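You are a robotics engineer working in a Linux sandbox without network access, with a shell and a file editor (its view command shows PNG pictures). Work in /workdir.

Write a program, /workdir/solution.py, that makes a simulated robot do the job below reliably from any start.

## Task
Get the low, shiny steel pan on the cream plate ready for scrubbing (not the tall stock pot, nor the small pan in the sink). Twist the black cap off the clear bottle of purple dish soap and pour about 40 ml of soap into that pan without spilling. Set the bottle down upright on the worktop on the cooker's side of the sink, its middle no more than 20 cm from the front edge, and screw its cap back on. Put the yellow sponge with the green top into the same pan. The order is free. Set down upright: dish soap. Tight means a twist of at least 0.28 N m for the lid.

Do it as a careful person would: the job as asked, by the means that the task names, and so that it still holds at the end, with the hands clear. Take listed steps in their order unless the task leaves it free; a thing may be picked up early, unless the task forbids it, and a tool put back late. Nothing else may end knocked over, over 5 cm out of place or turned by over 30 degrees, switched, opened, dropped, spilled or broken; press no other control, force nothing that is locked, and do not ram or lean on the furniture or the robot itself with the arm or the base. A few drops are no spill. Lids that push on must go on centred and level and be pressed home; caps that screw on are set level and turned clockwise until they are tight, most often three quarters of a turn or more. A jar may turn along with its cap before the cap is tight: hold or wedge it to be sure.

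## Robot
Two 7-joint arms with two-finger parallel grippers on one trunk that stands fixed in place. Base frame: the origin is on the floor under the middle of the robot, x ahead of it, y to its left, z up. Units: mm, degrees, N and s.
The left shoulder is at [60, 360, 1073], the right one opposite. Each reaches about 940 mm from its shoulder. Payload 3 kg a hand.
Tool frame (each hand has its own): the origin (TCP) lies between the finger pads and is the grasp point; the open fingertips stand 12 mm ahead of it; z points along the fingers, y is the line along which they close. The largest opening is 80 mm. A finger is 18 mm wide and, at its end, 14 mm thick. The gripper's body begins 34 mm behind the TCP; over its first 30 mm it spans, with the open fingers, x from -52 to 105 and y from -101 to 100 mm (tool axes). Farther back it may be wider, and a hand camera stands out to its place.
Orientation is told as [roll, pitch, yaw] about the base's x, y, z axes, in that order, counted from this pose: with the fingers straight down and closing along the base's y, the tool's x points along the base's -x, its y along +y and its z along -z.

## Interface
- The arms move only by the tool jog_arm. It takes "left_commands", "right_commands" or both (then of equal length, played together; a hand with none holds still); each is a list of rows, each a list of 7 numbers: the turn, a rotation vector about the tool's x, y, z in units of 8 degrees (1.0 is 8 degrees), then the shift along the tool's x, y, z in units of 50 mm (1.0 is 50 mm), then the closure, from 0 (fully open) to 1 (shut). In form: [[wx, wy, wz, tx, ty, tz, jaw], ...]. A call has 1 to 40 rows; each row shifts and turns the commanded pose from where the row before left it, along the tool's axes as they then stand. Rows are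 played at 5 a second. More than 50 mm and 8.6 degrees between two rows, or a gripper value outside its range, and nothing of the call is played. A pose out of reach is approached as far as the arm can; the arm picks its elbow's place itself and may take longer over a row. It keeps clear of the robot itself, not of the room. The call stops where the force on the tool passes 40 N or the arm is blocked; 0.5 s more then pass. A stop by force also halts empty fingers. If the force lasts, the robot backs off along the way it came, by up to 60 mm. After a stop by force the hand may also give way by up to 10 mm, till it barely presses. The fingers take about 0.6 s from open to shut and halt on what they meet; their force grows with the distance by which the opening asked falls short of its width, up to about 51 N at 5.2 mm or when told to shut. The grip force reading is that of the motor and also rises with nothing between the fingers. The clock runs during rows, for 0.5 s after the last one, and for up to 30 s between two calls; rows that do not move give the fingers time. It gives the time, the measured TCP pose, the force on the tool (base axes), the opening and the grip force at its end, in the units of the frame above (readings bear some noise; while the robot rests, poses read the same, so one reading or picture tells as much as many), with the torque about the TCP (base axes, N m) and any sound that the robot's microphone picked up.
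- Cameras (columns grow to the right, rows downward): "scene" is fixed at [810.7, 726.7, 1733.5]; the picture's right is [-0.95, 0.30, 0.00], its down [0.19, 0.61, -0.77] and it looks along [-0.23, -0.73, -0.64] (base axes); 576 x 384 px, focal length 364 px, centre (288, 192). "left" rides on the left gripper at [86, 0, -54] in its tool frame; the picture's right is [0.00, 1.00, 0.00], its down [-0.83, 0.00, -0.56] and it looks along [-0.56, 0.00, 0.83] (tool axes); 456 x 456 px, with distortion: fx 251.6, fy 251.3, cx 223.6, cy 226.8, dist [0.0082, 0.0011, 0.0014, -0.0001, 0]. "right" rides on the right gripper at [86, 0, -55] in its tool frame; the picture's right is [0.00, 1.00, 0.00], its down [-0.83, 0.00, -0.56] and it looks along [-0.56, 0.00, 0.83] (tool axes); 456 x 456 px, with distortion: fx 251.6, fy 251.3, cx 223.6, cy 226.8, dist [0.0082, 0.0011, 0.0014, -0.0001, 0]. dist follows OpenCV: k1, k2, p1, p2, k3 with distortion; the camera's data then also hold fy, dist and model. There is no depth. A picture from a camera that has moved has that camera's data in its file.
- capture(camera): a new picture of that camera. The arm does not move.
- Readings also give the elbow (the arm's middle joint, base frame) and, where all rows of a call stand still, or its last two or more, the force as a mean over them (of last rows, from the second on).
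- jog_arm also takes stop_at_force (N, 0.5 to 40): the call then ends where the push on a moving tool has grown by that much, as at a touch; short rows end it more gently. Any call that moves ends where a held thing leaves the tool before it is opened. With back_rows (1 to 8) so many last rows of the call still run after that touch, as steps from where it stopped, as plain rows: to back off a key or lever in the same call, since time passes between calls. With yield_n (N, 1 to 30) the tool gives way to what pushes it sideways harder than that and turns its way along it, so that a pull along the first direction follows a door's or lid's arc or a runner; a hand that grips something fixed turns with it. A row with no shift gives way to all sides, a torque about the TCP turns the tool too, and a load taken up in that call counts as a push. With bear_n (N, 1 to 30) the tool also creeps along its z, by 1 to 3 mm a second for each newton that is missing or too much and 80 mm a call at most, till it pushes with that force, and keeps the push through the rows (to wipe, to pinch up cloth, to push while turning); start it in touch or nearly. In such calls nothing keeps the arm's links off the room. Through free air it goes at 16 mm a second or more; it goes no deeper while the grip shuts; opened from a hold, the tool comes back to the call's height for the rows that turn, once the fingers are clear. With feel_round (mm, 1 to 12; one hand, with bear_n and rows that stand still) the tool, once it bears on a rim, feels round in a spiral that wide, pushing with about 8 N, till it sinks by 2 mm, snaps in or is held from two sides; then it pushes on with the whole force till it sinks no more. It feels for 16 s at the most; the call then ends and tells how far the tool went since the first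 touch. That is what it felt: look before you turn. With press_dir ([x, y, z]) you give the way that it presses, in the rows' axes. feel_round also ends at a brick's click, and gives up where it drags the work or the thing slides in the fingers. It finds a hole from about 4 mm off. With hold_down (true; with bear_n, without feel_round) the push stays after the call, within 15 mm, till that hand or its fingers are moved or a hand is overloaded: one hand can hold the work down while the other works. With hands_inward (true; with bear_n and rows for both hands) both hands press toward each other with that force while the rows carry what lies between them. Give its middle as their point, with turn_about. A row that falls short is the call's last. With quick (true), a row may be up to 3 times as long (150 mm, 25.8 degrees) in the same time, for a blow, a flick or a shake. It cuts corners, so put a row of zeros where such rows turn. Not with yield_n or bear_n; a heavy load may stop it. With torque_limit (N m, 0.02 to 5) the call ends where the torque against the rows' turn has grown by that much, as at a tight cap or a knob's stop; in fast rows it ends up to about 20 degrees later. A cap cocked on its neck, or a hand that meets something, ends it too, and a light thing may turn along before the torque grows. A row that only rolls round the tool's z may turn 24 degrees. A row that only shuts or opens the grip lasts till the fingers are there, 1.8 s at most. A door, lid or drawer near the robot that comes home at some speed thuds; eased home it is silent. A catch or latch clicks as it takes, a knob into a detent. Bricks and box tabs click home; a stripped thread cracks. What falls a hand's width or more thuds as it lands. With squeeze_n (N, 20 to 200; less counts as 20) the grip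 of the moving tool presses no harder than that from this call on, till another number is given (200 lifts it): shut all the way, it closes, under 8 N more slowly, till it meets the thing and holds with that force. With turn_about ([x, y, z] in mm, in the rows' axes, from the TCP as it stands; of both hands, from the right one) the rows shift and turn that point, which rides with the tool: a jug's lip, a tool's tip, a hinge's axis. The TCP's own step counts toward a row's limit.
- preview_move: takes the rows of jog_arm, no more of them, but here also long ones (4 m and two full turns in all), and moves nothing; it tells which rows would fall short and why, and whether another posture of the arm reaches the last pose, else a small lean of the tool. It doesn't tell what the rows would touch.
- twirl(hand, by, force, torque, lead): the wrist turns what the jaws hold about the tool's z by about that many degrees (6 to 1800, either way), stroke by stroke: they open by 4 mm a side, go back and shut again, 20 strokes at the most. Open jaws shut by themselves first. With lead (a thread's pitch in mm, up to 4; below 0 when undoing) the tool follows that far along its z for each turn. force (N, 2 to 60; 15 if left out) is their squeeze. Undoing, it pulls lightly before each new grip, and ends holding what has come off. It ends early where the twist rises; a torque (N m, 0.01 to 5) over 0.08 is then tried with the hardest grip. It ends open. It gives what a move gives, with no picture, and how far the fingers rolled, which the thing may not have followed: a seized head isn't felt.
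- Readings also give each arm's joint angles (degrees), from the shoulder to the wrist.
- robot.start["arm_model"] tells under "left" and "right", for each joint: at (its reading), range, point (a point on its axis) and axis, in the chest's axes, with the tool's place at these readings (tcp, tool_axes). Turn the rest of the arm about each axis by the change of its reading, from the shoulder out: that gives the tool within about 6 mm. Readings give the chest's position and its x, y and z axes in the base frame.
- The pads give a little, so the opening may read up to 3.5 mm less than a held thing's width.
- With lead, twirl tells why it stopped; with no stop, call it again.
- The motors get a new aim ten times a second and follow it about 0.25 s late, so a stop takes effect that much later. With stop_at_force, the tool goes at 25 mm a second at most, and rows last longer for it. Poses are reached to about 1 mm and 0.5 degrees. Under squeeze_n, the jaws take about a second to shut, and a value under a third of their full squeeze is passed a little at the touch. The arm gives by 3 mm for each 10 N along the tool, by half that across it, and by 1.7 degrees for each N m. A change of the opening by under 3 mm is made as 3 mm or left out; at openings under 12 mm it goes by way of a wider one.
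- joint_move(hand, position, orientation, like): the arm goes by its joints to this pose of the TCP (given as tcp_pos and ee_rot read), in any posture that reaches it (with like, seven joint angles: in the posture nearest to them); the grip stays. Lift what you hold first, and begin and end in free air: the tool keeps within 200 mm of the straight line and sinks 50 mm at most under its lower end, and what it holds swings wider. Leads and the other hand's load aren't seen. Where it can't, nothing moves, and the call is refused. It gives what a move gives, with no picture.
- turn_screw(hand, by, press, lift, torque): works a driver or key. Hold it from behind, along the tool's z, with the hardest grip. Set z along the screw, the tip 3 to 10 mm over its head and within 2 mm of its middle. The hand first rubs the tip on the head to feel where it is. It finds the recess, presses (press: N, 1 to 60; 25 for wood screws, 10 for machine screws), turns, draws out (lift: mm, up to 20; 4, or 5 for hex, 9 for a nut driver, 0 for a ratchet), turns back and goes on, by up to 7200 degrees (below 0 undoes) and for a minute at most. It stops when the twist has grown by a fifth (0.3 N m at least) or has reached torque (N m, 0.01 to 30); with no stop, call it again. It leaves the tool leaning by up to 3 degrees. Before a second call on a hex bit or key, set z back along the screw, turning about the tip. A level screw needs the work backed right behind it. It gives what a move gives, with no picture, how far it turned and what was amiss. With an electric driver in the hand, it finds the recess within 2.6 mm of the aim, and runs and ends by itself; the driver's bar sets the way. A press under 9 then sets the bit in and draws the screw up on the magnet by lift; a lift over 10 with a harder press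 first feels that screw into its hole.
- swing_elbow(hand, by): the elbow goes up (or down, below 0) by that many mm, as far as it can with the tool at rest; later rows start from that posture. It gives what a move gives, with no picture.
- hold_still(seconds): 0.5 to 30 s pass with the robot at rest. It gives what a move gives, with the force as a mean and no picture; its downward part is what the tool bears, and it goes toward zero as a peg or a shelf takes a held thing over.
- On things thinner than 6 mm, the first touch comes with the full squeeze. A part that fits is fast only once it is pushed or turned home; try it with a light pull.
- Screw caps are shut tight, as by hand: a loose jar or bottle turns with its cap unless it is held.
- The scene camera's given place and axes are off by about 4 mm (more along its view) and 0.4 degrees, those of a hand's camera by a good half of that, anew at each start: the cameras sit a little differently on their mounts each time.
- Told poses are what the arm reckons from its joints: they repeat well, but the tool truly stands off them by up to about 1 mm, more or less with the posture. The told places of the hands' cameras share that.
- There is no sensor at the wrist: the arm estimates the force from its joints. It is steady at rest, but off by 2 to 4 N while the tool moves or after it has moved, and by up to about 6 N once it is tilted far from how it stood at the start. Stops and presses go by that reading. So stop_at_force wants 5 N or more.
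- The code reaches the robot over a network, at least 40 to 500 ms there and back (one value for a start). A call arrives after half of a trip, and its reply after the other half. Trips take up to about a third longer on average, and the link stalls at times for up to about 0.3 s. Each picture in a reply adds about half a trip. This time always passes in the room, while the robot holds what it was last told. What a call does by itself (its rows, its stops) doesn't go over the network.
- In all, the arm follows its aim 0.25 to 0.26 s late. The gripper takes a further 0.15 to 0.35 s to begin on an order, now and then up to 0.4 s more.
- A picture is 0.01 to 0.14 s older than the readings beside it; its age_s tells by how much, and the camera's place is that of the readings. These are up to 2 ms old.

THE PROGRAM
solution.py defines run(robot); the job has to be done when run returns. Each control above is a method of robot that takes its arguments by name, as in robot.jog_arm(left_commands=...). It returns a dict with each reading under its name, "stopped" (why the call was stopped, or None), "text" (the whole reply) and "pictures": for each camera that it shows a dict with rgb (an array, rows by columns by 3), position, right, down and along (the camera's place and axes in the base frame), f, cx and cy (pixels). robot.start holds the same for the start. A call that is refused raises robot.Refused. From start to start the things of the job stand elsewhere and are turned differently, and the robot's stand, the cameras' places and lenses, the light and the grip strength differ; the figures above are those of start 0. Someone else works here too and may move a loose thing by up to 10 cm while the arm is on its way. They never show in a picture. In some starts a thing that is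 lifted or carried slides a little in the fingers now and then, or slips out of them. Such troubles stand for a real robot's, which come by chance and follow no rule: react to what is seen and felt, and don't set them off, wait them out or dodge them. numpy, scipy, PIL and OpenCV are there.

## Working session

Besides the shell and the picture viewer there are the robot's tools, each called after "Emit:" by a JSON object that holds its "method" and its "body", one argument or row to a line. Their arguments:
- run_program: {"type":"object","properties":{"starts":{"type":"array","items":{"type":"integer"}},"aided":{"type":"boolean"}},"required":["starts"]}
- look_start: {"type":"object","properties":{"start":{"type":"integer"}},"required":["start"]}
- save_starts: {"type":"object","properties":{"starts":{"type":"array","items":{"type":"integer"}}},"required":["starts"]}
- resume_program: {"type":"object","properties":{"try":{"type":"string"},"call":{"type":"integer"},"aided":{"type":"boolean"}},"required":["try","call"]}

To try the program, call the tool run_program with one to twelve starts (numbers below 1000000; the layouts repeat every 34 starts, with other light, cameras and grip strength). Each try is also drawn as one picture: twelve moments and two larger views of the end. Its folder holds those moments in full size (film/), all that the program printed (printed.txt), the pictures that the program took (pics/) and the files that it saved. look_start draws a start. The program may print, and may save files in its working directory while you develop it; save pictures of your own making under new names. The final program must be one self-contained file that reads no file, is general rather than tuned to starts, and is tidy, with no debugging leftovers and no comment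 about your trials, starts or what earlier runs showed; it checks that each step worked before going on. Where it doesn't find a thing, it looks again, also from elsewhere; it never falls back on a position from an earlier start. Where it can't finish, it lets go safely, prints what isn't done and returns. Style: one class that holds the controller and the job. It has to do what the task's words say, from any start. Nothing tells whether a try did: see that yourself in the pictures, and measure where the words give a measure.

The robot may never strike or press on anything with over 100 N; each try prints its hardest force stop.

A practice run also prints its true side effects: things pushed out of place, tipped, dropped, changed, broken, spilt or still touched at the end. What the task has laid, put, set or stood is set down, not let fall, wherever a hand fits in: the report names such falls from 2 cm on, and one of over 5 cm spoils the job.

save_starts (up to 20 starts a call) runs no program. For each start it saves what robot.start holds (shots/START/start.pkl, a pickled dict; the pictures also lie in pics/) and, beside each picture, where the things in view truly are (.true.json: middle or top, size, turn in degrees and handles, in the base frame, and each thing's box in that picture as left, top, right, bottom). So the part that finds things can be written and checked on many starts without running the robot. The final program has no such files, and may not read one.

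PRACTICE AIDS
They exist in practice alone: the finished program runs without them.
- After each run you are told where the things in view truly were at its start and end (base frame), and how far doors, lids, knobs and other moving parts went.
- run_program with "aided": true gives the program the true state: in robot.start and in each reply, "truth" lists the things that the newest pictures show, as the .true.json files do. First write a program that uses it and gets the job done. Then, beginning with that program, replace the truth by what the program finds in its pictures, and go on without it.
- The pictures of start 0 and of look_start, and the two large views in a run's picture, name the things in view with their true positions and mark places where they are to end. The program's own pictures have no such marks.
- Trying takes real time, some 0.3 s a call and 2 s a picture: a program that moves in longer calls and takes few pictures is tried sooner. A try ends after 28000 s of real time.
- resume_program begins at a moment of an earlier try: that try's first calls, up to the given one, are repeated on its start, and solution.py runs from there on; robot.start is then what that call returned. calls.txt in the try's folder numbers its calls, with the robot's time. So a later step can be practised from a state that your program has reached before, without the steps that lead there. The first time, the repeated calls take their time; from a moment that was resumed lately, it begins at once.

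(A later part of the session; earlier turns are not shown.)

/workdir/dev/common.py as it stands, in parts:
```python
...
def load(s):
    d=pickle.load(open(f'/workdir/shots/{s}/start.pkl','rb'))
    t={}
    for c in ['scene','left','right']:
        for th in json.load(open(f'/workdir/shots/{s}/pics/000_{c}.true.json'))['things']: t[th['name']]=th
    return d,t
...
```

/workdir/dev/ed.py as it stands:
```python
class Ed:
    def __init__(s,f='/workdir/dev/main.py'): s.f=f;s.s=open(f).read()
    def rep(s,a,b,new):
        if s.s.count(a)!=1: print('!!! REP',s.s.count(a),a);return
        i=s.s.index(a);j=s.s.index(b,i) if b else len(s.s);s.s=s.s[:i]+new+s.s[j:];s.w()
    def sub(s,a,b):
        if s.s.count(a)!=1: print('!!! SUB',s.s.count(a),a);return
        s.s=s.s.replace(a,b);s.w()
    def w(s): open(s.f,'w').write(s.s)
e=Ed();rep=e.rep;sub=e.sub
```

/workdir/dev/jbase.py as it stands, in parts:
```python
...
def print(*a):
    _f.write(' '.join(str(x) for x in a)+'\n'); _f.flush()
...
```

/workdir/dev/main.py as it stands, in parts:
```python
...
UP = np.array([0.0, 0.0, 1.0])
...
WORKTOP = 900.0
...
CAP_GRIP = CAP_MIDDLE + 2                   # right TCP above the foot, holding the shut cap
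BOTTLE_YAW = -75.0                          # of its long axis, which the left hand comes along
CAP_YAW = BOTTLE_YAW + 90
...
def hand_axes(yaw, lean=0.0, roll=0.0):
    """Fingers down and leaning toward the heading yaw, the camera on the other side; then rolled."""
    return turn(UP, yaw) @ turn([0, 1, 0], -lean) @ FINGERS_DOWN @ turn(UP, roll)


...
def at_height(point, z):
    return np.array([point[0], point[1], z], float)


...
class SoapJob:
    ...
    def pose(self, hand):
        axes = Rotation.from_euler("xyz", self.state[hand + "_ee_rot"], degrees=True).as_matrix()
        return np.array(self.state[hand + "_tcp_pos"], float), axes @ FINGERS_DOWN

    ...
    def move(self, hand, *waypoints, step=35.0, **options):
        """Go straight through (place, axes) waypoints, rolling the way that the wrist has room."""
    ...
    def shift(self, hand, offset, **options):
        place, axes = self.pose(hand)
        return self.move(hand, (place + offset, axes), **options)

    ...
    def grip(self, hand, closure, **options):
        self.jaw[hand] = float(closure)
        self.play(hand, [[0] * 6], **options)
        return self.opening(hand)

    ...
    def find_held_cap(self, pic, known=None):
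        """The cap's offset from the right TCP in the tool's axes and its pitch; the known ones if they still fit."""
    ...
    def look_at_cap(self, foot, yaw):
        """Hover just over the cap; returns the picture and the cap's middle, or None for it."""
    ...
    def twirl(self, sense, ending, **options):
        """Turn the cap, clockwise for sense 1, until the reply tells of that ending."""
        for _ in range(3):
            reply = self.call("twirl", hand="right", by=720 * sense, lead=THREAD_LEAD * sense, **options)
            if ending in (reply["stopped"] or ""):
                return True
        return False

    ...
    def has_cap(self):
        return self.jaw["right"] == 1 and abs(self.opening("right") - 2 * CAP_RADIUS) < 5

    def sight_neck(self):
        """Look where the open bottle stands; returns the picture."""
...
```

```bash
cd /workdir; sed -n 330,600p dev/main.py
```

```text
    def find_yaw(self, pic, cap):
        """The yaw of the bottle that stands under this cap."""
        def score(fit):
            return self.soap_score(pic, at_height(cap[:2] + fit[2:], WORKTOP), *fit[:2]) - fit[2:] @ fit[2:] / 1200

        seeds = [[yaw, level, 0, 0] for yaw in range(0, 180, 8) for level in (42, 50, 58)]
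        fit, quality = climb(score, seeds, [4, 4, 2, 2], keep=4)
        self.note("yaw", fit, quality)
        return fit[0] if quality > 0.35 else None

    def find_level(self, pic, foot):
        """The depth of the soap in the standing bottle, from a low side view."""
        def score(fit):
            whole, surface = self.soap_outlines(pic, foot + fit[0] * pic["right"] + fit[1] * UP, BOTTLE_YAW, fit[2])
            near = surface[1][:, 1] < -0.5
            return (contrast(pic["purple"], *whole, 0.4).mean()
                    + contrast(pic["light"], *surface, 0.4)[near].mean() / 2)

        seeds = [[*offset, level] for offset in grid(6, 3) for level in range(16, 80, 2)]
        fit, quality = climb(score, seeds, [1, 1, 1], keep=5)
        self.note("level", fit, quality)
        return fit[2] if quality > 0.25 else None

    @staticmethod
    def cap_score(pic, middle, axes=np.eye(3)):
        """How well a black cylinder with a sheen on its top fits there."""
        rim = oval(np.zeros(3), CAP_RADIUS)
        top, bottom = middle + (rim + 16.5 * UP) @ axes.T, middle + (rim - 17 * UP) @ axes.T
        top_pixel, bottom_pixel = project(pic, [top.mean(0), bottom.mean(0)])
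        downward = (bottom_pixel - top_pixel) / np.linalg.norm(bottom_pixel - top_pixel)
        whole, face = outline(pic, np.vstack([top, bottom])), outline(pic, top, 50)
        outer = contrast(pic["light"], *whole, 0.4, 1.3)
        wall = (whole[0] - top_pixel) @ downward > 0
        inner = contrast(pic["light"], *face, 0.4, 1.3)[face[1] @ downward > 0.2]
        return (inner.mean() - outer[wall].mean() + np.abs(outer[~wall]).mean() / 2) / 2.5

    def find_cap(self, pic, foot):
        """The middle of the cap on a bottle that stands about there."""
        seeds = [foot + [*offset, CAP_MIDDLE + dz] for offset in grid(24, 2) for dz in (-3, 3)]
        middle, quality = climb(lambda fit: self.cap_score(pic, fit), seeds, [1, 1, 2], keep=6)
        self.note("cap", middle, quality)
        return middle if quality > 0.45 and abs(middle[2] - WORKTOP - CAP_MIDDLE) < 12 else None

    def find_held_cap(self, pic, known=None):
        """The cap's offset from the right TCP in the tool's axes and its pitch; the known ones if they still fit."""
        place, axes = self.pose("right")

        def score(fit):
            return self.cap_score(pic, place + axes @ fit[:3], axes @ turn([0, 1, 0], 180 + fit[3]))

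        if known is None:
            seeds = [[x, 0, z, 0] for x, z in grid(7, 1)]
        else:
            seeds = [known + [x, 0, z + 4, pitch] for x, z in grid(12, 1.5) for pitch in range(-16, 17, 8)]
        fit, quality = climb(score, seeds, [1, 1, 1, 2], keep=6)
        self.note("held cap", fit, quality, known is not None and score(known))
        if known is not None and score(known) > max(quality - 0.1, 0.45):
            return known
        return fit if quality > 0.45 else None

    def find_collar(self, pic, foot):
        """The foot of the open bottle, from the dark ring under its neck."""
        def score(xy):
            pixels, normals = outline(pic, oval(at_height(xy, WORKTOP + COLLAR), 15.0))
            sides = np.minimum(*[sample(pic["light"], pixels + reach * normals) for reach in (-4, 4)])
            return np.tanh((sides - sample(pic["light"], pixels)) / 0.4).mean()

        xy, quality = climb(score, [foot[:2] + offset for offset in grid(27, 1.5)], [1, 1])
        self.note("collar", xy, quality)
        return at_height(xy, WORKTOP) - self.collar_bias if quality > 0.35 else None

    def find_sponge(self, pics):
        """The middle of the sponge's top and the yaw of its long side, whichever face is up."""
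        area, found = np.repeat(self.spot[:2], 2) + [-130, 420, -110, 640], []
        for pic, (colour, least) in product(pics, SPONGE_COLOURS.items()):
            channel, seen, x, y = plan_view(pic, colour, WORKTOP + 30, area)
            count, labels = cv2.connectedComponents(np.uint8((channel > least) & seen))
            for label in np.flatnonzero(np.bincount(labels.ravel(), minlength=count)[1:] > 700) + 1:
                cells = np.column_stack([x[labels == label], y[labels == label]])
                middle, (length, width), yaw = cv2.minAreaRect(np.float32(cells))
                if length < width:
                    length, width, yaw = width, length, yaw + 90
                misfit = abs(length - 90) + abs(width - 60) + abs(4 * len(cells) - 5400) / 100
                found.append((misfit, middle, yaw))
        self.note("sponge", sorted(found)[:2])
        if not found or min(found)[0] > 55:
            return None
        _, middle, yaw = min(found)
        return at_height(middle, WORKTOP + 32), yaw

    def sponge_in_pan(self, pic):
        pixels = project(pic, [self.pan + [x, y, 30] for x, y in grid(90, 5) if np.hypot(x, y) < PAN_RADIUS - 8])
        self.note("in pan", sum((sample(pic[colour], pixels) > least).mean() for colour, least in SPONGE_COLOURS.items()))
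        return sum((sample(pic[colour], pixels) > least).mean() for colour, least in SPONGE_COLOURS.items()) > 0.08

    def holds_sponge(self, pic):
        """Whether the sponge's yellow end shows between the left pads."""
        place, axes = self.pose("left")
        pixels = project(pic, [place + axes @ [13, y, z] for y in (-12, 0, 12) for z in range(4, 29, 4)])
        self.note("holds", sample(pic["yellow"], pixels)[:7])
        return np.mean(sample(pic["yellow"], pixels) > 0.31) > 0.35

    def puddle_volume(self, pic):
        """The least soap that lies on the pan's floor, from its area."""
        purple, seen, x, y = plan_view(pic, "purple", PAN_FLOOR + 2, square(self.pan, 100), 1.0)
        radius = np.hypot(x - self.pan[0], y - self.pan[1])
        dry, core = np.percentile(purple[radius < 84], 10), np.percentile(purple[radius < 65], 95)
        wet = (purple > dry + max(0.18, 0.58 * (core - dry))) & seen & (radius < 82)
        count, labels = cv2.connectedComponents(np.uint8(wet))
        area = np.bincount(labels.ravel())[1:].max() if count > 1 else 0
        return area * PUDDLE_DEPTH / 1000

    # ---------------------------------------------------------------- the bottle and its cap

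    def survey(self):
        pics = [self.develop(hand, self.state["pictures"][hand]) for hand in ("left", "right")]
        self.pan = self.search("pan", self.find_pan, pics, "left")
        self.spot = self.search("worktop's edge", self.find_spot, pics, "right")
        self.sponge = self.search("sponge", self.find_sponge, pics, "left")
        self.bottle = self.search("bottle", self.find_soap, pics, "right")
        self.reach("left", (np.array([430.0, 280.0, 1330.0]), hand_axes(0)))

    def look_at_cap(self, foot, yaw):
        """Hover just over the cap; returns the picture and the cap's middle, or None for it."""
        hover, axes = foot + (CAP_MIDDLE + 42) * UP, hand_axes(yaw)
        if np.linalg.norm((hover - self.pose("right")[0])[:2]) > 40:
            self.move("right", (hover + 40 * UP, axes))
        self.reach("right", (hover, axes))
        pic = self.look("right")
        return pic, self.find_cap(pic, foot)

    def sight_bottle(self):
        """Find the capped bottle exactly and leave the right hand over it, across its long axis.

        A first look from aside sees the soap past the label, and so the bottle's yaw.
        The second look, at another yaw of the hand, also shows how the camera sits."""
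        for _ in range(5):
            foot, yaw = self.bottle
            across = CAP_YAW + wrap(yaw - BOTTLE_YAW, 180)
            pic, first = self.look_at_cap(foot, across + (60 if across < CAP_YAW + 10 else -60))
            yaw = None if first is None else self.find_yaw(pic, first)
            if yaw is not None:
                first_axes = self.pose("right")[1]
                second = self.look_at_cap(at_height(first, WORKTOP), CAP_YAW + wrap(yaw - BOTTLE_YAW, 180))[1]
                if second is not None and self.calibrate((first_axes, first), (self.pose("right")[1], second), yaw):
                    return
            self.shift("right", 90 * UP)
            self.bottle = self.search("bottle", self.find_soap, [self.look("right")], "right")
        raise RuntimeError("the bottle's cap could not be made out")

    def calibrate(self, first, second, yaw):
        """From two views of the cap, fit the bottle's foot and, once, the camera's offset on the hand."""
        if self.calibrated:
            self.bottle = at_height(second[1], WORKTOP), yaw
            return np.linalg.norm(first[1] - second[1]) < 6
        matrix = np.vstack([np.hstack([np.eye(3, 2), axes]) for axes, _ in (first, second)])
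        seen = np.concatenate([cap - (WORKTOP + CAP_MIDDLE) * UP for _, cap in (first, second)])
        fit = np.linalg.lstsq(matrix, seen, rcond=None)[0]
        self.note("mount", fit, matrix @ fit - seen)
        self.calibrated = np.linalg.norm(fit[2:]) < 10
        if self.calibrated:
            self.bottle, self.mount_error["right"] = (at_height(fit, WORKTOP), yaw), fit[2:]
        return self.calibrated

    def place_bottle(self):
        """Carry the bottle by its cap to its spot and turn it for the left hand."""
        for again in range(6):
            self.sight_bottle()
            foot, yaw = self.bottle
            askew = wrap(yaw - BOTTLE_YAW, 180)
            if again and np.linalg.norm(foot - self.spot) < 15 and abs(askew) < 12:
                return
            axes = hand_axes(CAP_YAW + askew)
            self.move("right", (foot + (CAP_MIDDLE + 42) * UP, axes))
            blocked = self.move("right", (foot + CAP_MIDDLE * UP, axes), step=10, stop_at_force=8)
            if not blocked and abs(self.grip("right", 1) - 2 * CAP_RADIUS) < 4:
                carried = (CAP_MIDDLE + 15) * UP
                if not self.move("right", (foot + carried, axes), (self.spot + carried, hand_axes(CAP_YAW)), step=15):
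                    self.move("right", (self.spot + CAP_MIDDLE * UP, hand_axes(CAP_YAW)), step=4, stop_at_force=6)
                place, axes = self.pose("right")
                self.bottle = at_height(place, WORKTOP), np.degrees(np.arctan2(axes[1, 1], axes[0, 1]))
            self.grip("right", 0)
            self.move("right", (at_height(self.pose("right")[0], WORKTOP + CAP_MIDDLE + 42), self.pose("right")[1]))
        raise RuntimeError("the bottle would not stand at its spot")

    def side_pose(self, foot, back=0.0, up=0.0):
        """The left hand's pose at the bottle's waist, or drawn back and up from it."""
        return foot + (GRIP_HEIGHT + up) * UP - (GRIP_SETBACK + back) * heading(BOTTLE_YAW), self.side_axes

    def clasp(self):
        """Slide the open left hand round the bottle and shut it; tells whether it has it."""
        blocked = self.move("left", self.side_pose(self.bottle[0]), step=8, stop_at_force=8)
        self.grip_opening = self.opening("left") if blocked else self.grip("left", 1)
        return abs(self.grip_opening - BOTTLE_WIDTH) < 2.5

    def hold_bottle(self):
        """Stand the bottle at its spot and take it from the side with the left hand."""
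        for _ in range(4):
            self.place_bottle()
            foot = self.bottle[0]
            self.full_level = self.full_level or self.measure_level()
            if self.full_level is None:
                continue
            self.change_posture("left", *self.side_pose(foot, 105, 80), like=[22, 15, 12, 125, 128, 55, -150])
            self.reach("left", self.side_pose(foot, 75, 10), step=25)
            _, cap = self.look_at_cap(foot, CAP_YAW)
            if cap is not None and np.linalg.norm((cap - foot)[:2]) < 4:
                self.move("left", self.side_pose(foot, 25), step=20)
                if self.clasp():
                    return
            self.leave_bottle()
        raise RuntimeError("the left hand could not take the bottle" if self.full_level else "its fill can't be seen")

    def leave_bottle(self):
        self.grip("left", 0)
        place, axes = self.pose("left")
        back = place - 90 * heading(BOTTLE_YAW) + 10 * UP
        self.reach("left", (back, axes), (back - 30 * heading(BOTTLE_YAW) + 110 * UP, axes), step=25)

    def twirl(self, sense, ending, **options):
        """Turn the cap, clockwise for sense 1, until the reply tells of that ending."""
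        for _ in range(3):
            reply = self.call("twirl", hand="right", by=720 * sense, lead=THREAD_LEAD * sense, **options)
            if ending in (reply["stopped"] or ""):
                return True
        return False

    def unscrew(self):
        """Twist the cap off, and learn how the neck and the cap look when both are where they belong."""
        _, cap = self.look_at_cap(self.bottle[0], CAP_YAW)
        if cap is None:
            raise RuntimeError("the cap is not where the held bottle should have it")
        self.shut_cap_height = self.shut_cap_height or cap[2]
        self.grip("right", 0.3)
        self.move("right", (at_height(cap, WORKTOP + CAP_GRIP), hand_axes(CAP_YAW)), step=10, stop_at_force=8)
        if not self.twirl(-1, "come off", force=45):
            raise RuntimeError("the cap would not come off")
        self.jaw["right"] = 1.0
        foot = at_height((cap + self.pose("right")[0]) / 2, WORKTOP)
        self.bottle, self.collar_bias = (foot, BOTTLE_YAW), 0.0
        self.shift("right", 36 * UP, step=8)
        self.cap_as_taken = self.find_held_cap(self.sight_neck())
        self.bottle, self.collar_bias = (foot, BOTTLE_YAW), self.bottle[0] - foot
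        if not self.has_cap():
            raise RuntimeError("the cap is not in the hand")

    def has_cap(self):
        return self.jaw["right"] == 1 and abs(self.opening("right") - 2 * CAP_RADIUS) < 5

    def sight_neck(self):
        """Look where the open bottle stands; returns the picture."""
        for aside in (0, 15, -15):
            foot = self.bottle[0] + aside * heading(CAP_YAW)
            self.reach("right", (foot + (CAP_GRIP + 45) * UP, hand_axes(CAP_YAW)))
            pic = self.look("right")
            collar = self.find_collar(pic, self.bottle[0])
            if collar is not None:
                self.bottle = collar, BOTTLE_YAW
                return pic
        raise RuntimeError("the bottle's neck could not be made out")

    def cap_slide(self, pic):
        """How far the cap has slid in the fingers since it came off: along x, y and z, and in pitch."""
        if not self.has_cap():
            raise RuntimeError("the cap is no longer in the hand")
        now = None if self.cap_as_taken is None else self.find_held_cap(pic, self.cap_as_taken)
        return np.zeros(4) if now is None else now - self.cap_as_taken

    def seat_cap(self):
        """Lower the cap over the neck until it rests on the thread; from the rim it feels its way in."""
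```

```bash
cd /workdir; sed -n 600,860p dev/main.py; cat dev/hook.py
```

```text
        """Lower the cap over the neck until it rests on the thread; from the rim it feels its way in."""
        for _ in range(4):
            along, _, deep, pitch = slide = self.cap_slide(self.sight_neck())
            axes = hand_axes(CAP_YAW) @ turn([0, 1, 0], -pitch * (abs(pitch) > 3))
            nominal = self.bottle[0] + CAP_GRIP * UP
            shut = nominal - axes @ [along, 0, deep]
            self.move("right", (shut + 40 * UP, axes))
            self.move("right", (shut - 3 * UP, axes), step=3, stop_at_force=6)
            if self.pose("right")[0][2] > shut[2] + 13:
                self.play("right", [[0] * 6] * 2, bear_n=8, feel_round=5)
                self.move("right", (at_height(self.pose("right")[0], shut[2] - 3), axes), step=3, stop_at_force=6)
            self.note("proud", self.pose("right")[0] - shut)
            if self.pose("right")[0][2] < shut[2] + 13:
                if slide.any():
                    self.grip("right", 0.35)
                    self.move("right", (nominal + 4 * UP, hand_axes(CAP_YAW)), step=4, stop_at_force=8)
                return
            self.move("right", (shut + 45 * UP, axes), step=10)
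        raise RuntimeError("the cap would not go onto the neck")

    def screw_on(self):
        """Turn the cap tight and see that it is as far down as it was; if not, begin anew."""
        for retry in range(3):
            if retry:
                self.unscrew()
            self.seat_cap()
            tight = self.twirl(1, "twist", force=30, torque=CAP_TORQUE)
            self.grip("right", 0)
            self.shift("right", 42 * UP, step=15)
            _, cap = self.look_at_cap(self.bottle[0], CAP_YAW)
            self.note("shut", self.shut_cap_height)
            if tight and cap is not None and cap[2] < self.shut_cap_height + 1.8:
                return
        raise RuntimeError("the cap would not go tight")

    def let_go(self):
        """Draw both hands away from the bottle; a cap still in the hand is stood on the worktop."""
        foot = self.bottle[0]
        if np.linalg.norm(self.pose("left")[0] - self.side_pose(foot)[0]) < 100:
            self.leave_bottle()
        if self.has_cap() and self.pose("right")[0][2] > WORKTOP + CAP_GRIP + 25:
            beside, axes = self.spot + [-50, 140, 0], hand_axes(BOTTLE_YAW)
            self.reach("left", (self.spot + [-60, 480, 330], self.side_axes))
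            self.reach("right", (foot + 390 * UP, hand_axes(CAP_YAW)), (beside + 390 * UP, axes), (beside + 70 * UP, axes))
            self.move("right", (beside + 15 * UP, axes), step=4, stop_at_force=6)
        self.grip("right", 0)
        place, axes = self.pose("right")
        self.move("right", (at_height(place, WORKTOP + 390), axes))
        self.reach("right", (self.spot + [-100, -170, 430], hand_axes(CAP_YAW)))

    # ---------------------------------------------------------------- pouring

    def right_aside(self):
        return self.spot + [20, -160, CAP_MIDDLE + 50], hand_axes(CAP_YAW + 15)

    def measure_level(self):
        """Bring the right camera down beside the standing bottle and read the soap's depth, if it can."""
        foot = self.bottle[0]
        view, axes = foot + [-25, -150, 118], hand_axes(75, 45)
        self.reach("right", self.right_aside(), (view + [0, -15, 110], axes), (view, axes))
        level = self.find_level(self.look("right"), foot)
        if level is None:
            self.reach("right", (view + [-25, 0, 10], axes))
            level = self.find_level(self.look("right"), foot)
        self.reach("right", (view + [0, -15, 110], axes), self.right_aside())
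        return level

    def pour_pose(self, tilt):
        """The left hand's pose that has the mouth over the pan once the bottle lies level."""
        foot = self.pan - (MOUTH - GRIP_HEIGHT + 3) * heading(CAP_YAW) - 4 * heading(BOTTLE_YAW)
        place, axes = self.side_pose(at_height(foot, WORKTOP), up=np.interp(tilt, [45, 85], [50, 27]))
        return place, turn(heading(BOTTLE_YAW), -tilt) @ axes

    def watch_poses(self):
        """The right hand's way in to where its camera looks down into the pan."""
        watch, axes = self.pan + [-28, -151, 202], hand_axes(65, 55, 150)
        return (watch + [-70, -60, 90], axes), (watch, axes)

    def bottle_slid(self):
        """The oval bottle is narrower wherever else the jaws get to on it."""
        return abs(self.opening("left") - self.grip_opening) > 1.8

    def watch_pan(self):
        """Carry the lifted bottle to short of the pan, and bring the right camera to look into the pan."""
        for _ in range(4):
            place, axes = self.pour_pose(0)
            self.reach("left", (place - 100 * heading(CAP_YAW), axes), step=20)
            self.reach("right", self.right_aside(), *self.watch_poses())
            pic = self.look("right")
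            if self.pan_stands(pic):
                return
            self.reach("right", self.watch_poses()[0], self.right_aside())
            self.pan = self.search("pan", self.find_pan, [pic], "right")
        raise RuntimeError("the pan could not be made out from close by")

    def dip(self):
        """Dip the level bottle briefly past its brim, deeper each time, until the dose is nearly out."""
        rest = np.interp(self.full_level, BRIM_LEVELS, BRIM_TILTS) - DIP_REST
        self.reach("left", *[self.pour_pose(tilt) for tilt in (0, 45, rest)])
        while self.dip_depth < 11:
            pic = self.look("right")
            self.poured = max(self.poured, self.puddle_volume(pic))
            self.note("dip", self.dip_depth, self.poured, self.puddle_volume(pic))
            if self.poured > ENOUGH or self.bottle_slid() or not self.pan_stands(pic):
                return
            roll = np.array([0, 0, (DIP_REST + self.dip_depth) / 8, 0, 0, 0])
            self.play("left", [-roll] + [0 * roll] * 3 + [roll])
            self.call("hold_still", seconds=1.5)
            if self.poured > 4 or self.dip_depth > 4.5:
                self.poured += DIP_YIELD * self.full_level
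            self.dip_depth += 0.5 if self.poured < 2 else 0.3

    def pour(self):
        """Lift the bottle, pour unless it slides in the jaws, and stand it at its spot again."""
        try:
            self.move("left", self.side_pose(self.bottle[0], up=44), step=12)
            if not self.bottle_slid():
                self.watch_pan()
            if not self.bottle_slid():
                self.dip()
        finally:
            if self.pose("left")[1][2, 0] > -0.95:
                self.move("left", self.pour_pose(80))
                self.call("hold_still", seconds=2)
                self.move("left", self.pour_pose(45), self.pour_pose(0))
            if np.linalg.norm(self.pose("right")[0] - self.right_aside()[0]) > 20:
                self.move("right", self.watch_poses()[0], self.right_aside())
            self.move("left", self.side_pose(self.spot, up=44), step=20)
            self.move("left", self.side_pose(self.spot, up=-6), step=3, stop_at_force=10)
            self.bottle = self.spot, BOTTLE_YAW

    def dose(self):
        """Pour, measure by the level left in the bottle, and make up what is short."""
        for _ in range(10):
            self.reach("right", self.right_aside())
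            self.pour()
            self.grip("left", 0.1)
            self.sight_neck()
            level = self.measure_level()
            if not self.clasp():
                raise RuntimeError("the left hand could not take the bottle again")
            self.note("PUDDLE", self.poured)
            if level:
                self.note("GONE", (self.full_level - level) * ML_PER_MM)
                self.poured += 0.6 * ((self.full_level - level) * ML_PER_MM - self.poured)
            if self.poured > ENOUGH:
                print(f"Poured {self.poured:.0f} ml.")
                return
        raise RuntimeError(f"only {self.poured:.0f} ml came out")

    # ---------------------------------------------------------------- the sponge

    def sponge_grasp(self):
        """The pose at the end of the sponge that lies away from the bottle."""
        top, yaw = self.sponge
        if heading(yaw) @ (top - self.spot) > 0:
            yaw += 180
        return top - 32 * heading(yaw) - 6 * UP, hand_axes(yaw, 12)

    def pick_sponge(self):
        """Look at the sponge from close by, pinch it lightly and lift it."""
        for _ in range(6):
            place, axes = self.sponge_grasp()
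            self.reach("left", (at_height(place, WORKTOP + 170), axes), (place + 66 * UP, axes))
            expected, self.sponge = self.sponge, self.find_sponge([self.look("left")])
            if self.sponge is None:
                self.shift("left", 170 * UP)
                self.sponge = self.search("sponge", self.find_sponge, [self.look("left")], "left")
            elif np.linalg.norm(self.sponge[0] - expected[0]) < 15:
                place, axes = self.sponge_grasp()
                self.move("left", (place + 40 * UP, axes))
                if not self.move("left", (place, axes), step=10, stop_at_force=8):
                    self.grip("left", 1 - SPONGE_PINCH / 80)
                    if not self.shift("left", 70 * UP, step=15) and self.holds_sponge(self.look("left")):
                        return
                    self.move("left", (place, axes), step=10, stop_at_force=8)
                self.grip("left", 0)
                self.move("left", (place + 66 * UP, axes))
        raise RuntimeError("the sponge could not be picked up")

    def pan_pose(self, short, z, slant=True):
        """The left hand so far short of the pan's axis; it slants, since its body is wider than the pan."""
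        outward = self.pan - LEFT_SHOULDER
        yaw = np.degrees(np.arctan2(outward[1], outward[0]))
        lean = np.interp(np.linalg.norm(outward[:2]), [870, 915], [27, 35])
        return at_height(self.pan - short * heading(yaw), z), hand_axes(yaw, lean * slant, 180)

    def carry_sponge(self):
        """Bring the sponge over the pan, as that stands now; False if the sponge was lost on the way."""
        for _ in range(4):
            place, axes = self.pose("left")
            stopped = self.move("left", (at_height(place, max(place[2], OVER_PAN)), axes),
                                self.pan_pose(250, OVER_PAN, slant=False), self.pan_pose(8, OVER_PAN))
            pic = self.look("left")
            if stopped and not self.holds_sponge(pic):
                return False
            if not stopped and self.pan_stands(pic):
                return True
            self.pan = self.search("pan", self.find_pan, [pic], "left")
        raise RuntimeError("the hand did not get over the pan")

    def lower_sponge(self):
        """Let the sponge go with its free end on the pan's floor and draw back; tells whether it lies there."""
        self.move("left", self.pan_pose(8, PAN_RIM + 25), step=15)
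        self.move("left", self.pan_pose(8, PAN_RIM - 22), step=3, stop_at_force=6)
        self.grip("left", 0.12)
        self.move("left", self.pan_pose(12, PAN_RIM + 30), self.pan_pose(50, OVER_PAN), step=20)
        pic = self.look("left")
        self.reach("left", self.pan_pose(250, OVER_PAN + 120))
        return self.sponge_in_pan(pic)

    def lay_sponge(self):
        lookout = at_height(self.sponge[0] + [0, 60, 0], WORKTOP + 230)
        self.change_posture("left", lookout, hand_axes(-30), like=[15, 0, 10, 120, 0, 60, 0])
        for _ in range(4):
            self.pick_sponge()
            if self.carry_sponge() and self.lower_sponge():
                return
            self.grip("left", 0)
            self.sponge = self.search("sponge", self.find_sponge, [], "left")
            if np.linalg.norm(self.sponge[0] - self.pan) < PAN_RADIUS:
                return
        raise RuntimeError("the sponge did not get into the pan")

    def put_sponge_back(self):
        """Lay a sponge that is still in the hand down where it was."""
        if self.jaw["left"] > 0.3:
            (now, held_axes), (place, axes) = self.pose("left"), self.sponge_grasp()
            self.move("left", (at_height(now, max(now[2], OVER_PAN)), held_axes), (at_height(place, OVER_PAN), axes))
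            self.move("left", (place, axes), step=10, stop_at_force=8)
            self.grip("left", 0)
            self.shift("left", 200 * UP)

    # ---------------------------------------------------------------- the job

    def attempt(self, step, task):
        try:
            step()
        except (RuntimeError, self.robot.Refused) as trouble:
            print(f"Not done: {task} ({trouble}).")
            return False
        return True

    def work(self):
        if not self.attempt(self.survey, "the whole job"):
            return
        if (self.attempt(self.hold_bottle, "placing the bottle and pouring")
                and self.attempt(self.unscrew, "opening the bottle and pouring")):
            self.attempt(self.dose, "pouring the soap")
            self.attempt(self.screw_on, "screwing the cap on")
        if self.attempt(self.let_go, "clearing the hands, and the sponge"):
            if not self.attempt(self.lay_sponge, "putting the sponge in the pan"):
                self.attempt(self.put_sponge_back, "laying the sponge down")


def run(robot):
    SoapJob(robot).work()


# ---- dev only
import re as _re, traceback as _tb
np.set_printoptions(precision=2,suppress=True,linewidth=200)
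_log=open('log.txt','w')
def _p(*a): _log.write(' '.join(f'{x:.2f}' if isinstance(x,(float,np.floating)) else str(x) for x in a)+'\n');_log.flush()
class Dev(SoapJob):
    n=0;k=0;truth={};prev={}
    def note(s,*a): _p('      ',*a)
    def call(s,c,**k):
        import sys
        f=sys._getframe(1)
        while f.f_code.co_name in('play','move','reach','shift','grip','look','change_posture','twirl'): f=f.f_back
        r=SoapJob.call(s,c,**k);s.n+=1
        for t in r.get('truth') or []: s.truth[t['name']]=t
        h=k.get('hand') or k.get('camera') or ('right' if 'right_commands' in k else 'left');st=s.state
        heard=_re.findall(r'heard: (.*)',r['text'])
        if c=='capture':
            s.k+=1;_p(f'[{s.n}] {f.f_code.co_name} capture {h} #{s.k}')
            import pickle;pickle.dump(dict(pic=dict(r['pictures'][h]),truth=dict(s.truth),last={a:b for a,b in st.items() if a not in('pictures','truth','text')},mount=s.mount_error[h],pan=s.pan,bottle=s.bottle),open(f'c{s.k:03d}_{h}_{f.f_code.co_name}.pkl','wb'))
        elif c!='hold_still': _p(f"[{s.n}] {f.f_code.co_name} {c} {h[0]} t={st['time_s']} p={st[h+'_tcp_pos']} r={st[h+'_ee_rot']} F={st[h+'_force']} o={st[h+'_opening']} q={np.round(st[h+'_joint angles']).astype(int)}",'!! '+str(r['stopped'])[:200] if r['stopped'] else '','HEARD '+str(heard) if heard else '')
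        if c=='twirl': _p('      ',_re.findall(r'(fingers rolled.*|strokes.*)',r['text']))
        if c=='capture' or r['stopped']:
            for n,t in s.truth.items():
                if n not in('dish soap bottle','lid','sponge','steel pan'): continue
                v=(t.get('centre'),t.get('yaw'),t.get('tilt'))
                if v!=s.prev.get(n): s.prev[n]=v;_p('          truth',n,*v)
        return r
def run(robot):
    job=Dev(robot)
    try: job.work()
    except Exception as e:
        _p(_tb.format_exc());print('FAILED',repr(e)[:300])
    print('t',job.state['time_s'],'calls',job.n,'pics',job.k)
```

```bash
cd /workdir; ls; ls shots | head -50; python - <<'E'
import json,glob
import numpy as np
f=sorted(glob.glob('shots/*/pics/*scene*.true.json') or glob.glob('shots/*/*scene*.true.json') or glob.glob('shots/**/*.true.json',recursive=True))
print(len(f),f[:3])
print(open(f[0]).read()[:2500])
E
```

```text
dev
pics
runs
shots
solution.py
start0
0
1
10
11
12
13
14
15
16
17
18
19
2
20
21
22
23
24
25
26
27
28
29
3
30
31
32
33
34
35
36
37
38
39
4
5
6
7
8
9
40 ['shots/0/pics/000_scene.true.json', 'shots/1/pics/000_scene.true.json', 'shots/10/pics/000_scene.true.json']
{"time_s": 0.0, "things": [{"name": "dish soap bottle", "centre": [580.0, -180.0, 1051.0], "size": [99.0, 61.0, 303.0], "yaw": -90.0, "tilt": 0, "foot_top_z": [900.0, 1203.0], "box": [261, 136, 282, 214]}, {"name": "steel pan", "centre": [795.0, 37.0, 956.0], "size": [208.0, 203.0, 92.0], "yaw": -90.0, "tilt": 2, "foot_top_z": [906.0, 1007.0], "box": [173, 216, 257, 259]}, {"name": "sink bench", "top": [560.0, 80.0, 900.0], "size": [600.0, 180.0], "yaw": -90.0}, {"name": "sponge", "centre": [503.0, 159.0, 916.0], "corners": [[546.0, 191.0, 929.0], [490.0, 211.0, 917.0], [460.0, 127.0, 903.0], [516.0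, 107.0, 917.0]], "top_z": 932.0, "box": [319, 257, 346, 292]}, {"name": "lid", "centre": [580.0, -180.0, 1189.0], "size": [34.0, 34.0, 34.0], "yaw": -90.0, "tilt": 0, "foot_top_z": [1172.0, 1206.0], "box": [264, 123, 276, 139]}]}
```

```bash
cd /workdir; python - <<'E'
import json,glob
import numpy as np
for s in range(34):
    T={t['name']:t for t in json.load(open(f'shots/{s}/pics/000_scene.true.json'))['things']}
    b=np.array(T['sink bench']['top'][:2]) if 'sink bench' in T else np.array([np.nan]*2)
    spot=b+[-25,-264]
    print(s,spot,'sponge',np.array(T['sponge']['centre'][:2])-spot,'bottle',np.array(T['dish soap bottle']['centre'][:2])-spot,'pan',np.array(T['steel pan']['centre'][:2])-spot, 'reach',round(np.hypot(*(np.array(T['dish soap bottle']['centre'][:2])-[60,-360]))))
E
```

```text
0 [ 535. -184.] sponge [-32. 343.] bottle [45.  4.] pan [260. 221.] reach 550
1 [ 585. -134.] sponge [-22. 281.] bottle [37.  8.] pan [260. 221.] reach 609
2 [ 635. -234.] sponge [-47. 353.] bottle [ 28. -19.] pan [260. 221.] reach 612
3 [ 635. -184.] sponge [-34. 229.] bottle [26. 11.] pan [260. 221.] reach 629
4 [ 585. -134.] sponge [-38. 530.] bottle [29.  2.] pan [260. 221.] reach 599
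5 [ 585. -184.] sponge [-39. 336.] bottle [45.  4.] pan [260. 221.] reach 598
6 [ 585. -184.] sponge [-36. 371.] bottle [45.  4.] pan [260. 221.] reach 598
7 [ 635. -134.] sponge [-39. 210.] bottle [45.  4.] pan [260. 221.] reach 661
8 [ 535. -234.] sponge [-29. 250.] bottle [45.  4.] pan [260. 221.] reach 536
9 [ 635. -134.] sponge [-46. 251.] bottle [45.  4.] pan [260. 221.] reach 661
10 [ 535. -134.] sponge [-40. 320.] bottle [45.  4.] pan [260. 221.] reach 569
11 [ 585. -134.] sponge [-44. 358.] bottle [ 41. -15.] pan [260. 221.] reach 604
12 [ 585. -134.] sponge [-42. 352.] bottle [45.  4.] pan [260. 221.] reach 615
13 [ 535. -184.] sponge [-26. 475.] bottle [45.  4.] pan [260. 221.] reach 550
14 [ 535. -134.] sponge [-23. 206.] bottle [ 26. -12.] pan [260. 221.] reach 545
15 [ 535. -184.] sponge [-25. 444.] bottle [45.  4.] pan [260. 221.] reach 550
16 [ 585. -234.] sponge [-39. 524.] bottle [45.  4.] pan [260. 221.] reach 585
17 [ 635. -234.] sponge [-47. 417.] bottle [ 29. -23.] pan [260. 221.] reach 613
18 [ 585. -134.] sponge [-37. 273.] bottle [45.  4.] pan [260. 221.] reach 615
19 [ 535. -134.] sponge [-37. 308.] bottle [45.  4.] pan [260. 221.] reach 569
20 [ 585. -234.] sponge [-51. 419.] bottle [ 37. -38.] pan [260. 221.] reach 569
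21 [ 585. -134.] sponge [-36. 177.] bottle [45.  4.] pan [260. 221.] reach 615
22 [ 635. -184.] sponge [-23. 364.] bottle [27.  7.] pan [260. 221.] reach 629
23 [ 635. -184.] sponge [-33. 163.] bottle [27.  7.] pan [260. 221.] reach 629
24 [ 535. -184.] sponge [-36. 487.] bottle [ 40. -25.] pan [260. 221.] reach 537
25 [ 585. -184.] sponge [-19. 493.] bottle [26. -4.] pan [260. 221.] reach 577
26 [ 585. -184.] sponge [-11. 233.] bottle [45.  4.] pan [260. 221.] reach 598
27 [ 535. -184.] sponge [-43. 315.] bottle [26.  5.] pan [260. 221.] reach 533
28 [ 535. -234.] sponge [-34. 416.] bottle [ 36. -33.] pan [260. 221.] reach 519
29 [ 635. -184.] sponge [-26. 522.] bottle [45.  4.] pan [260. 221.] reach 646
30 [ 585. -234.] sponge [-43. 408.] bottle [ 36. -30.] pan [260. 221.] reach 569
31 [ 635. -134.] sponge [-15. 366.] bottle [45.  4.] pan [260. 221.] reach 661
32 [ 585. -184.] sponge [-21. 379.] bottle [45.  4.] pan [260. 221.] reach 598
33 [ 585. -234.] sponge [-40. 397.] bottle [45.  4.] pan [260. 221.] reach 585
```

```bash
cd /workdir; ls runs | tail -12; grep -h "^ *sponge" runs/023*39*/log.txt | cut -c1-250; grep -h "^ *sponge \[" runs/02[0-3]*/log.txt | python -c "
import sys,re
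a=[];b=[]
for l in sys.stdin:
    m=re.findall(r'\(([\d.]+), \(([-\d.]+), ([-\d.]+)\)',l)
    if m: a.append(float(m[0][0]))
    if len(m)>1: b.append(tuple(round(float(x)) for x in m[1]))
print(sorted(round(x) for x in a));print(sorted(b))"
```

```text
021_start30
021_start31
021_start32
021_start33
021_start35
022_start36
022_start37
022_start38
022_start39
023_start38
023_start39
023_start40
       sponge [(11.692906188964844, (541.3846435546875, 149.92308044433594), 168.69007110595703), (12.277352905273437, (547.4615478515625, 150.3076934814453), 168.69007110595703)]
       sponge [(17.79016082763672, (546.2525024414062, 150.9129638671875), 169.11447143554688)]
       sponge [(25.771104125976564, (548.3245849609375, 152.06414794921875), 169.3803482055664), (40.12846466064453, (951.9849853515625, -189.92849731445312), 38.36748504638672)]
       sponge []
       sponge [(14.498426208496094, (604.1878051757812, 114.37055969238281), 94.08561658859253)]
       sponge [(26.440634460449218, (603.1827392578125, 113.4416275024414), 94.08561658859253)]
[2, 5, 5, 6, 6, 6, 7, 7, 7, 8, 8, 8, 9, 10, 10, 10, 10, 10, 11, 11, 11, 12, 12, 12, 12, 12, 13, 14, 14, 14, 14, 15, 15, 16, 16, 18, 19, 20, 22, 23, 23, 23, 23, 24, 24, 24, 25, 26, 26, 26, 27, 27, 27, 29, 31, 77]
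[(8, 543, 176), (8, 583, 186), (12, 502, 183), (12, 545, 188), (12, 547, 150), (12, 547, 150), (12, 575, 45), (12, 575, 45), (13, 556, 146), (13, 598, 44), (15, 564, 189), (15, 602, -21), (15, 615, 234), (16, 565, 309), (17, 491, 134), (20, 588, 123), (29, 547, 156), (40, 952, -190), (116, 877, -140)]
```

```bash
cd /workdir; grep -H "held cap" runs/0[12]*/log.txt | sed 's/runs.//; s/.log.txt: *held cap//' | cut -c1-110 | tail -120
```

```text
010_start1 [ 3.26 -0.68 -1.68  1.28] 0.72
013_start34 [1.99 0.39 3.55 2.11] 0.70
013_start6 [1.36 0.59 0.01 1.89] 0.72
013_start6 [ 1.55  0.38 -0.42  1.72] 0.73
013_start6 [ 1.66  0.11 -0.25  1.54] 0.72
013_start6 [ 1.09  0.47 -0.12  1.01] 0.71
013_start9 [0.9  0.06 1.45 1.73] 0.77
014_start10 [ 1.71 -0.5  -0.04  1.25] 0.71
014_start10 [ 2.31 -0.11 -0.19  1.23] 0.69
014_start11 [ 3.73 -0.37 -1.6   0.89] 0.70
014_start11 [ 2.11 -0.7  -1.29  0.74] 0.71
014_start12 [ 5.11  0.5  -2.35  1.23] 0.73
014_start12 [ 3.99  0.81 -1.45  1.23] 0.76
014_start6 [ 0.29 -0.4   0.28  1.08] 0.65
014_start6 [ 1.81  0.13 -0.82  1.64] 0.71
014_start7 [-11.65   1.19  16.7   27.02] 0.52
014_start7 [ 1.77 -2.51 -0.22  1.81] 0.71
014_start7 [ 2.02 -2.65 -0.37 -1.34] 0.65
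014_start7 [-3.73 -0.57 12.58 20.4 ] 0.32
014_start9 [ 2.67 -0.23  0.05  1.83] 0.73
014_start9 [0.43 0.04 1.33 1.3 ] 0.73
015_start13 [ 1.23 -0.92  0.35  1.68] 0.78 False
015_start13 [ 1.53 -0.59  0.81  1.55] 0.78 0.50
015_start15 [ 2.07 -0.08 -0.6   0.96] 0.69 False
015_start15 [ 1.51 -0.11 -0.57  1.24] 0.69 0.62
015_start16 [ 2.35  0.59 -0.34  2.21] 0.75 False
015_start16 [ 2.94  1.34 -0.65  2.77] 0.75 0.71
015_start17 [-0.18 -2.27  0.2   0.69] 0.68 False
015_start17 [-0.49 -1.75  0.06  0.6 ] 0.69 0.59
015_start18 [ 1.65 -2.19 -0.76  1.12] 0.69 False
015_start18 [ 1.85 -2.   -1.27  1.38] 0.69 0.47
015_start19 [ 3.86  0.47 -1.26  1.52] 0.71 False
015_start19 [ 2.94  0.28 -0.88  1.61] 0.71 0.68
015_start20 [ 3.45 -0.92 -1.09  1.95] 0.72 False
015_start20 [ 2.31 -0.28 -0.93  1.92] 0.70 0.49
015_start21 [ 2.88  0.12 -1.71  0.98] 0.71 False
015_start21 [ 1.97  0.88 -0.92  0.89] 0.72 0.66
019_start13 [ 1.84 -0.63  0.06  1.54] 0.78 False
019_start13 [1.41 0.28 0.11 1.45] 0.77 0.52
019_start16 [ 2.93 -0.29 -0.37  1.38] 0.72 False
019_start16 [ 2.72 -0.15 -0.74  1.28] 0.72 0.59
019_start17 [-0.97 -2.04  1.08  0.82] 0.69 False
019_start17 [-0.77 -2.07  1.25  0.77] 0.69 0.65
019_start19 [ 2.68 -0.93 -1.    1.02] 0.72 False
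019_start19 [ 1.72 -0.21 -0.89  1.15] 0.74 0.60
019_start22 [ 1.8  -1.38  0.28  1.94] 0.72 False
019_start22 [ 1.59 -0.79 -0.17  1.93] 0.73 0.50
019_start23 [ 3.18  0.65 -0.88  1.39] 0.73 False
019_start23 [ 2.66  0.89 -1.26  1.25] 0.72 0.51
020_start17 [ 1.35 -2.23 -0.29  0.96] 0.67 False
020_start17 [ 0.86 -1.67  0.27  0.99] 0.69 0.55
020_start23 [ 2.76  0.51 -1.35  0.74] 0.73 False
020_start23 [ 3.    0.56 -0.54  0.73] 0.71 0.45
020_start24 [ 3.53 -1.91 -1.2   1.44] 0.70 False
020_start24 [ 2.73 -1.91 -0.84  1.16] 0.71 0.70
020_start25 [ 2.73 -0.37 -0.36  1.31] 0.72 False
020_start25 [ 2.86 -0.1  -0.36  1.27] 0.72 0.69
020_start27 [2.81 0.2  0.57 1.8 ] 0.76 False
020_start27 [ 2.79 -0.44 -0.21  1.65] 0.76 0.37
021_start26 [ 0.55 -2.12  0.64  0.86] 0.69 False
021_start26 [ 0.73 -2.74  0.52  1.17] 0.72 0.70
021_start28 [ 3.34 -0.8  -0.98  0.12] 0.68 False
021_start28 [ 2.77  0.01 -0.35  0.04] 0.67 0.53
021_start29 [3.24 0.35 0.64 2.69] 0.74 False
021_start29 [ 4.47  0.98 -0.55  2.39] 0.76 0.59
021_start30 [ 1.61 -1.73 -0.6   1.29] 0.70 False
021_start30 [ 1.43 -1.61 -0.25  1.34] 0.72 0.69
021_start31 [ 2.76 -0.16 -0.71  1.35] 0.70 False
021_start31 [ 2.62  0.09 -0.5   1.39] 0.70 0.65
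021_start32 [ 1.78 -1.87  0.79  1.29] 0.71 False
021_start32 [ 1.44 -1.84  0.41  1.34] 0.72 0.49
021_start33 [1.22 0.33 0.94 1.25] 0.73 False
021_start33 [1.01 0.17 1.06 1.32] 0.74 0.73
021_start35 [ 3.14 -1.16  0.05  1.78] 0.71 False
021_start35 [ 1.32 -1.51  0.85  1.26] 0.70 0.68
022_start36 [ 4.43  0.26 -0.61  2.18] 0.74 False
022_start36 [ 3.49  0.   -0.68  1.55] 0.74 0.57
022_start37 [ 3.42 -0.47 -0.67  1.98] 0.75 False
022_start37 [ 3.68 -0.05 -0.26  1.56] 0.74 0.47
022_start38 [ 3.25 -0.31 -1.23  2.11] 0.73 False
022_start38 [ 2.25 -0.57 -0.71  1.79] 0.72 0.71
023_start38 [ 2.9  -0.05 -0.28  1.84] 0.74 False
023_start38 [ 2.65 -0.3  -0.2   1.71] 0.73 0.70
023_start39 [ 3.22 -0.05 -0.4   2.31] 0.74 False
023_start39 [1.33 0.03 0.7  2.36] 0.74 0.62
023_start40 [ 2.89 -0.66 -0.48  1.25] 0.70 False
023_start40 [ 3.04 -0.43 -1.12  1.08] 0.70 0.57
```

```bash
cd /workdir; grep -il "slid\|slip" runs/*/*.txt | head -40; grep -ih "left the\|leaves\|slid\|slip" runs/*/log.txt | sed 's/.*!!/!!/' | cut -c1-160 | sort | uniq -c | sort -rn | head; ls runs/021_start30
```

```text
      3 !! stopped in row 1 (left hand): the held thing left the tool; the commanded pose is now the measured one 
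      1 !! stopped in row 3 (right hand): the held thing left the tool; the commanded pose is now the measured one 
c001_right_look_at_cap.pkl
c002_right_look_at_cap.pkl
c003_right_look_at_cap.pkl
c004_right_look_at_cap.pkl
c005_right_measure_level.pkl
c006_right_look_at_cap.pkl
c007_right_look_at_cap.pkl
c008_right_sight_neck.pkl
c009_right_watch_pan.pkl
c010_right_dip.pkl
c011_right_dip.pkl
c012_right_dip.pkl
c013_right_dip.pkl
c014_right_dip.pkl
c015_right_dip.pkl
c016_right_dip.pkl
c017_right_dip.pkl
c018_right_dip.pkl
c019_right_dip.pkl
c020_right_dip.pkl
c021_right_dip.pkl
c022_right_sight_neck.pkl
c023_right_measure_level.pkl
c024_right_watch_pan.pkl
c025_right_dip.pkl
c026_right_dip.pkl
c027_right_sight_neck.pkl
c028_right_measure_level.pkl
c029_right_sight_neck.pkl
c030_right_look_at_cap.pkl
c031_left_pick_sponge.pkl
c032_left_pick_sponge.pkl
c033_left_carry_sponge.pkl
c034_left_lower_sponge.pkl
calls.txt
film
film.png
log.txt
pics
printed.txt
solution.py
```

```bash
cd /workdir/dev; cp main.py main_c4.py; python - <<'E'
from ed import *
rep('''    def unscrew(self):''','''    def has_cap(self):''','''    def take_cap_off(self):
        """Twist the cap off and lift it; returns the bottle's foot as the fingers found it."""
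        for _ in range(3):
            _, cap = self.look_at_cap(self.bottle[0], CAP_YAW)
            if cap is None:
                raise RuntimeError("the cap is not on the held bottle")
            self.shut_cap_height = self.shut_cap_height or cap[2]
            place = at_height(cap, WORKTOP + CAP_GRIP + cap[2] - self.shut_cap_height)
            self.grip("right", 0.3)
            self.move("right", (place, hand_axes(CAP_YAW)), step=10, stop_at_force=8)
            if self.twirl(-1, "come off", force=45):
                self.jaw["right"] = 1.0
                foot = at_height((cap + self.pose("right")[0]) / 2, WORKTOP)
                if not self.shift("right", 36 * UP, step=8) and self.has_cap():
                    return foot
            self.grip("right", 0)
        raise RuntimeError("the cap would not come off")

    def unscrew(self):
        """Open the bottle, and learn how the neck and the cap look when both are where they belong."""
        foot = self.take_cap_off()
        self.bottle, self.collar_bias = (foot, BOTTLE_YAW), 0.0
        held = self.find_held_cap(self.sight_neck(), np.zeros(4))
        self.cap_as_taken = held if held is not None and np.abs(held).max() < 6 else np.zeros(4)
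        self.bottle, self.collar_bias = (foot, BOTTLE_YAW), self.bottle[0] - foot

''')
E
grep -n "def has_cap" -B3 -A3 main.py; sed -n '/def find_held_cap/,/def find_collar/p' main.py; cat x4.py | head -40
```

```text
581-        self.cap_as_taken = held if held is not None and np.abs(held).max() < 6 else np.zeros(4)
582-        self.bottle, self.collar_bias = (foot, BOTTLE_YAW), self.bottle[0] - foot
583-
584:    def has_cap(self):
585-        return self.jaw["right"] == 1 and abs(self.opening("right") - 2 * CAP_RADIUS) < 5
586-
587-    def sight_neck(self):
    def find_held_cap(self, pic, known=None):
        """The cap's offset from the right TCP in the tool's axes and its pitch; the known ones if they still fit."""
        place, axes = self.pose("right")

        def score(fit):
            return self.cap_score(pic, place + axes @ fit[:3], axes @ turn([0, 1, 0], 180 + fit[3]))

        if known is None:
            seeds = [[x, 0, z, 0] for x, z in grid(7, 1)]
        else:
            seeds = [known + [x, 0, z + 4, pitch] for x, z in grid(12, 1.5) for pitch in range(-16, 17, 8)]
        fit, quality = climb(score, seeds, [1, 1, 1, 2], keep=6)
        self.note("held cap", fit, quality, known is not None and score(known))
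        if known is not None and score(known) > max(quality - 0.1, 0.45):
            return known
        return fit if quality > 0.45 else None

    def find_collar(self, pic, foot):
class Dev2(Dev):
    def survey(s):
        Dev.survey(s)
        k=int(s.robot.start['left_tcp_pos'][0]*10)%4
        a=[np.array(v,float) for v in([-70,-70,0],[0,100,0],[70,70,0],[90,-40,0])]
        s.bottle=(s.bottle[0]+a[k],s.bottle[1]+30)
        s.sponge=(s.sponge[0]+[a[0],-a[2]*[1,-1,1]*[1,.3,1],a[3],a[0]*[1,0,0]][k],s.sponge[1]+40)
        s.pan=s.pan+[a[0]*[1,-1,1],a[0],-a[1]*.6,a[1]*.6][k];s.off=[a[0],a[0]*[1,0,0],-a[1],a[0]*[.5,1,1]][k]
        print('offsets',k)
    def lay_sponge(s):
        s.pan=s.pan+s.off;Dev.lay_sponge(s)
def run(robot):
    job=Dev2(robot)
    try: job.work()
    except Exception as e:
        _p(_tb.format_exc());print('FAILED',repr(e)[:300])
class Dev3(Dev2):
    dropped=False
    def carry_sponge(s):
        if not s.dropped:
            s.dropped=True
            p=s.spot+[15,330,150]
            s.move('left',(at_height(s.pose('left')[0],1080),s.pose('left')[1]),(p,hand_axes(-90,45,180)))
            s.grip('left',0);s.jaw['left']=.47
            s.call('hold_still',seconds=1)
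        return Dev2.carry_sponge(s)
Dev2_=Dev2
def run(robot):
    job=Dev3(robot)
    try: job.work()
    except Exception as e:
        _p(_tb.format_exc());print('FAILED',repr(e)[:300])
```

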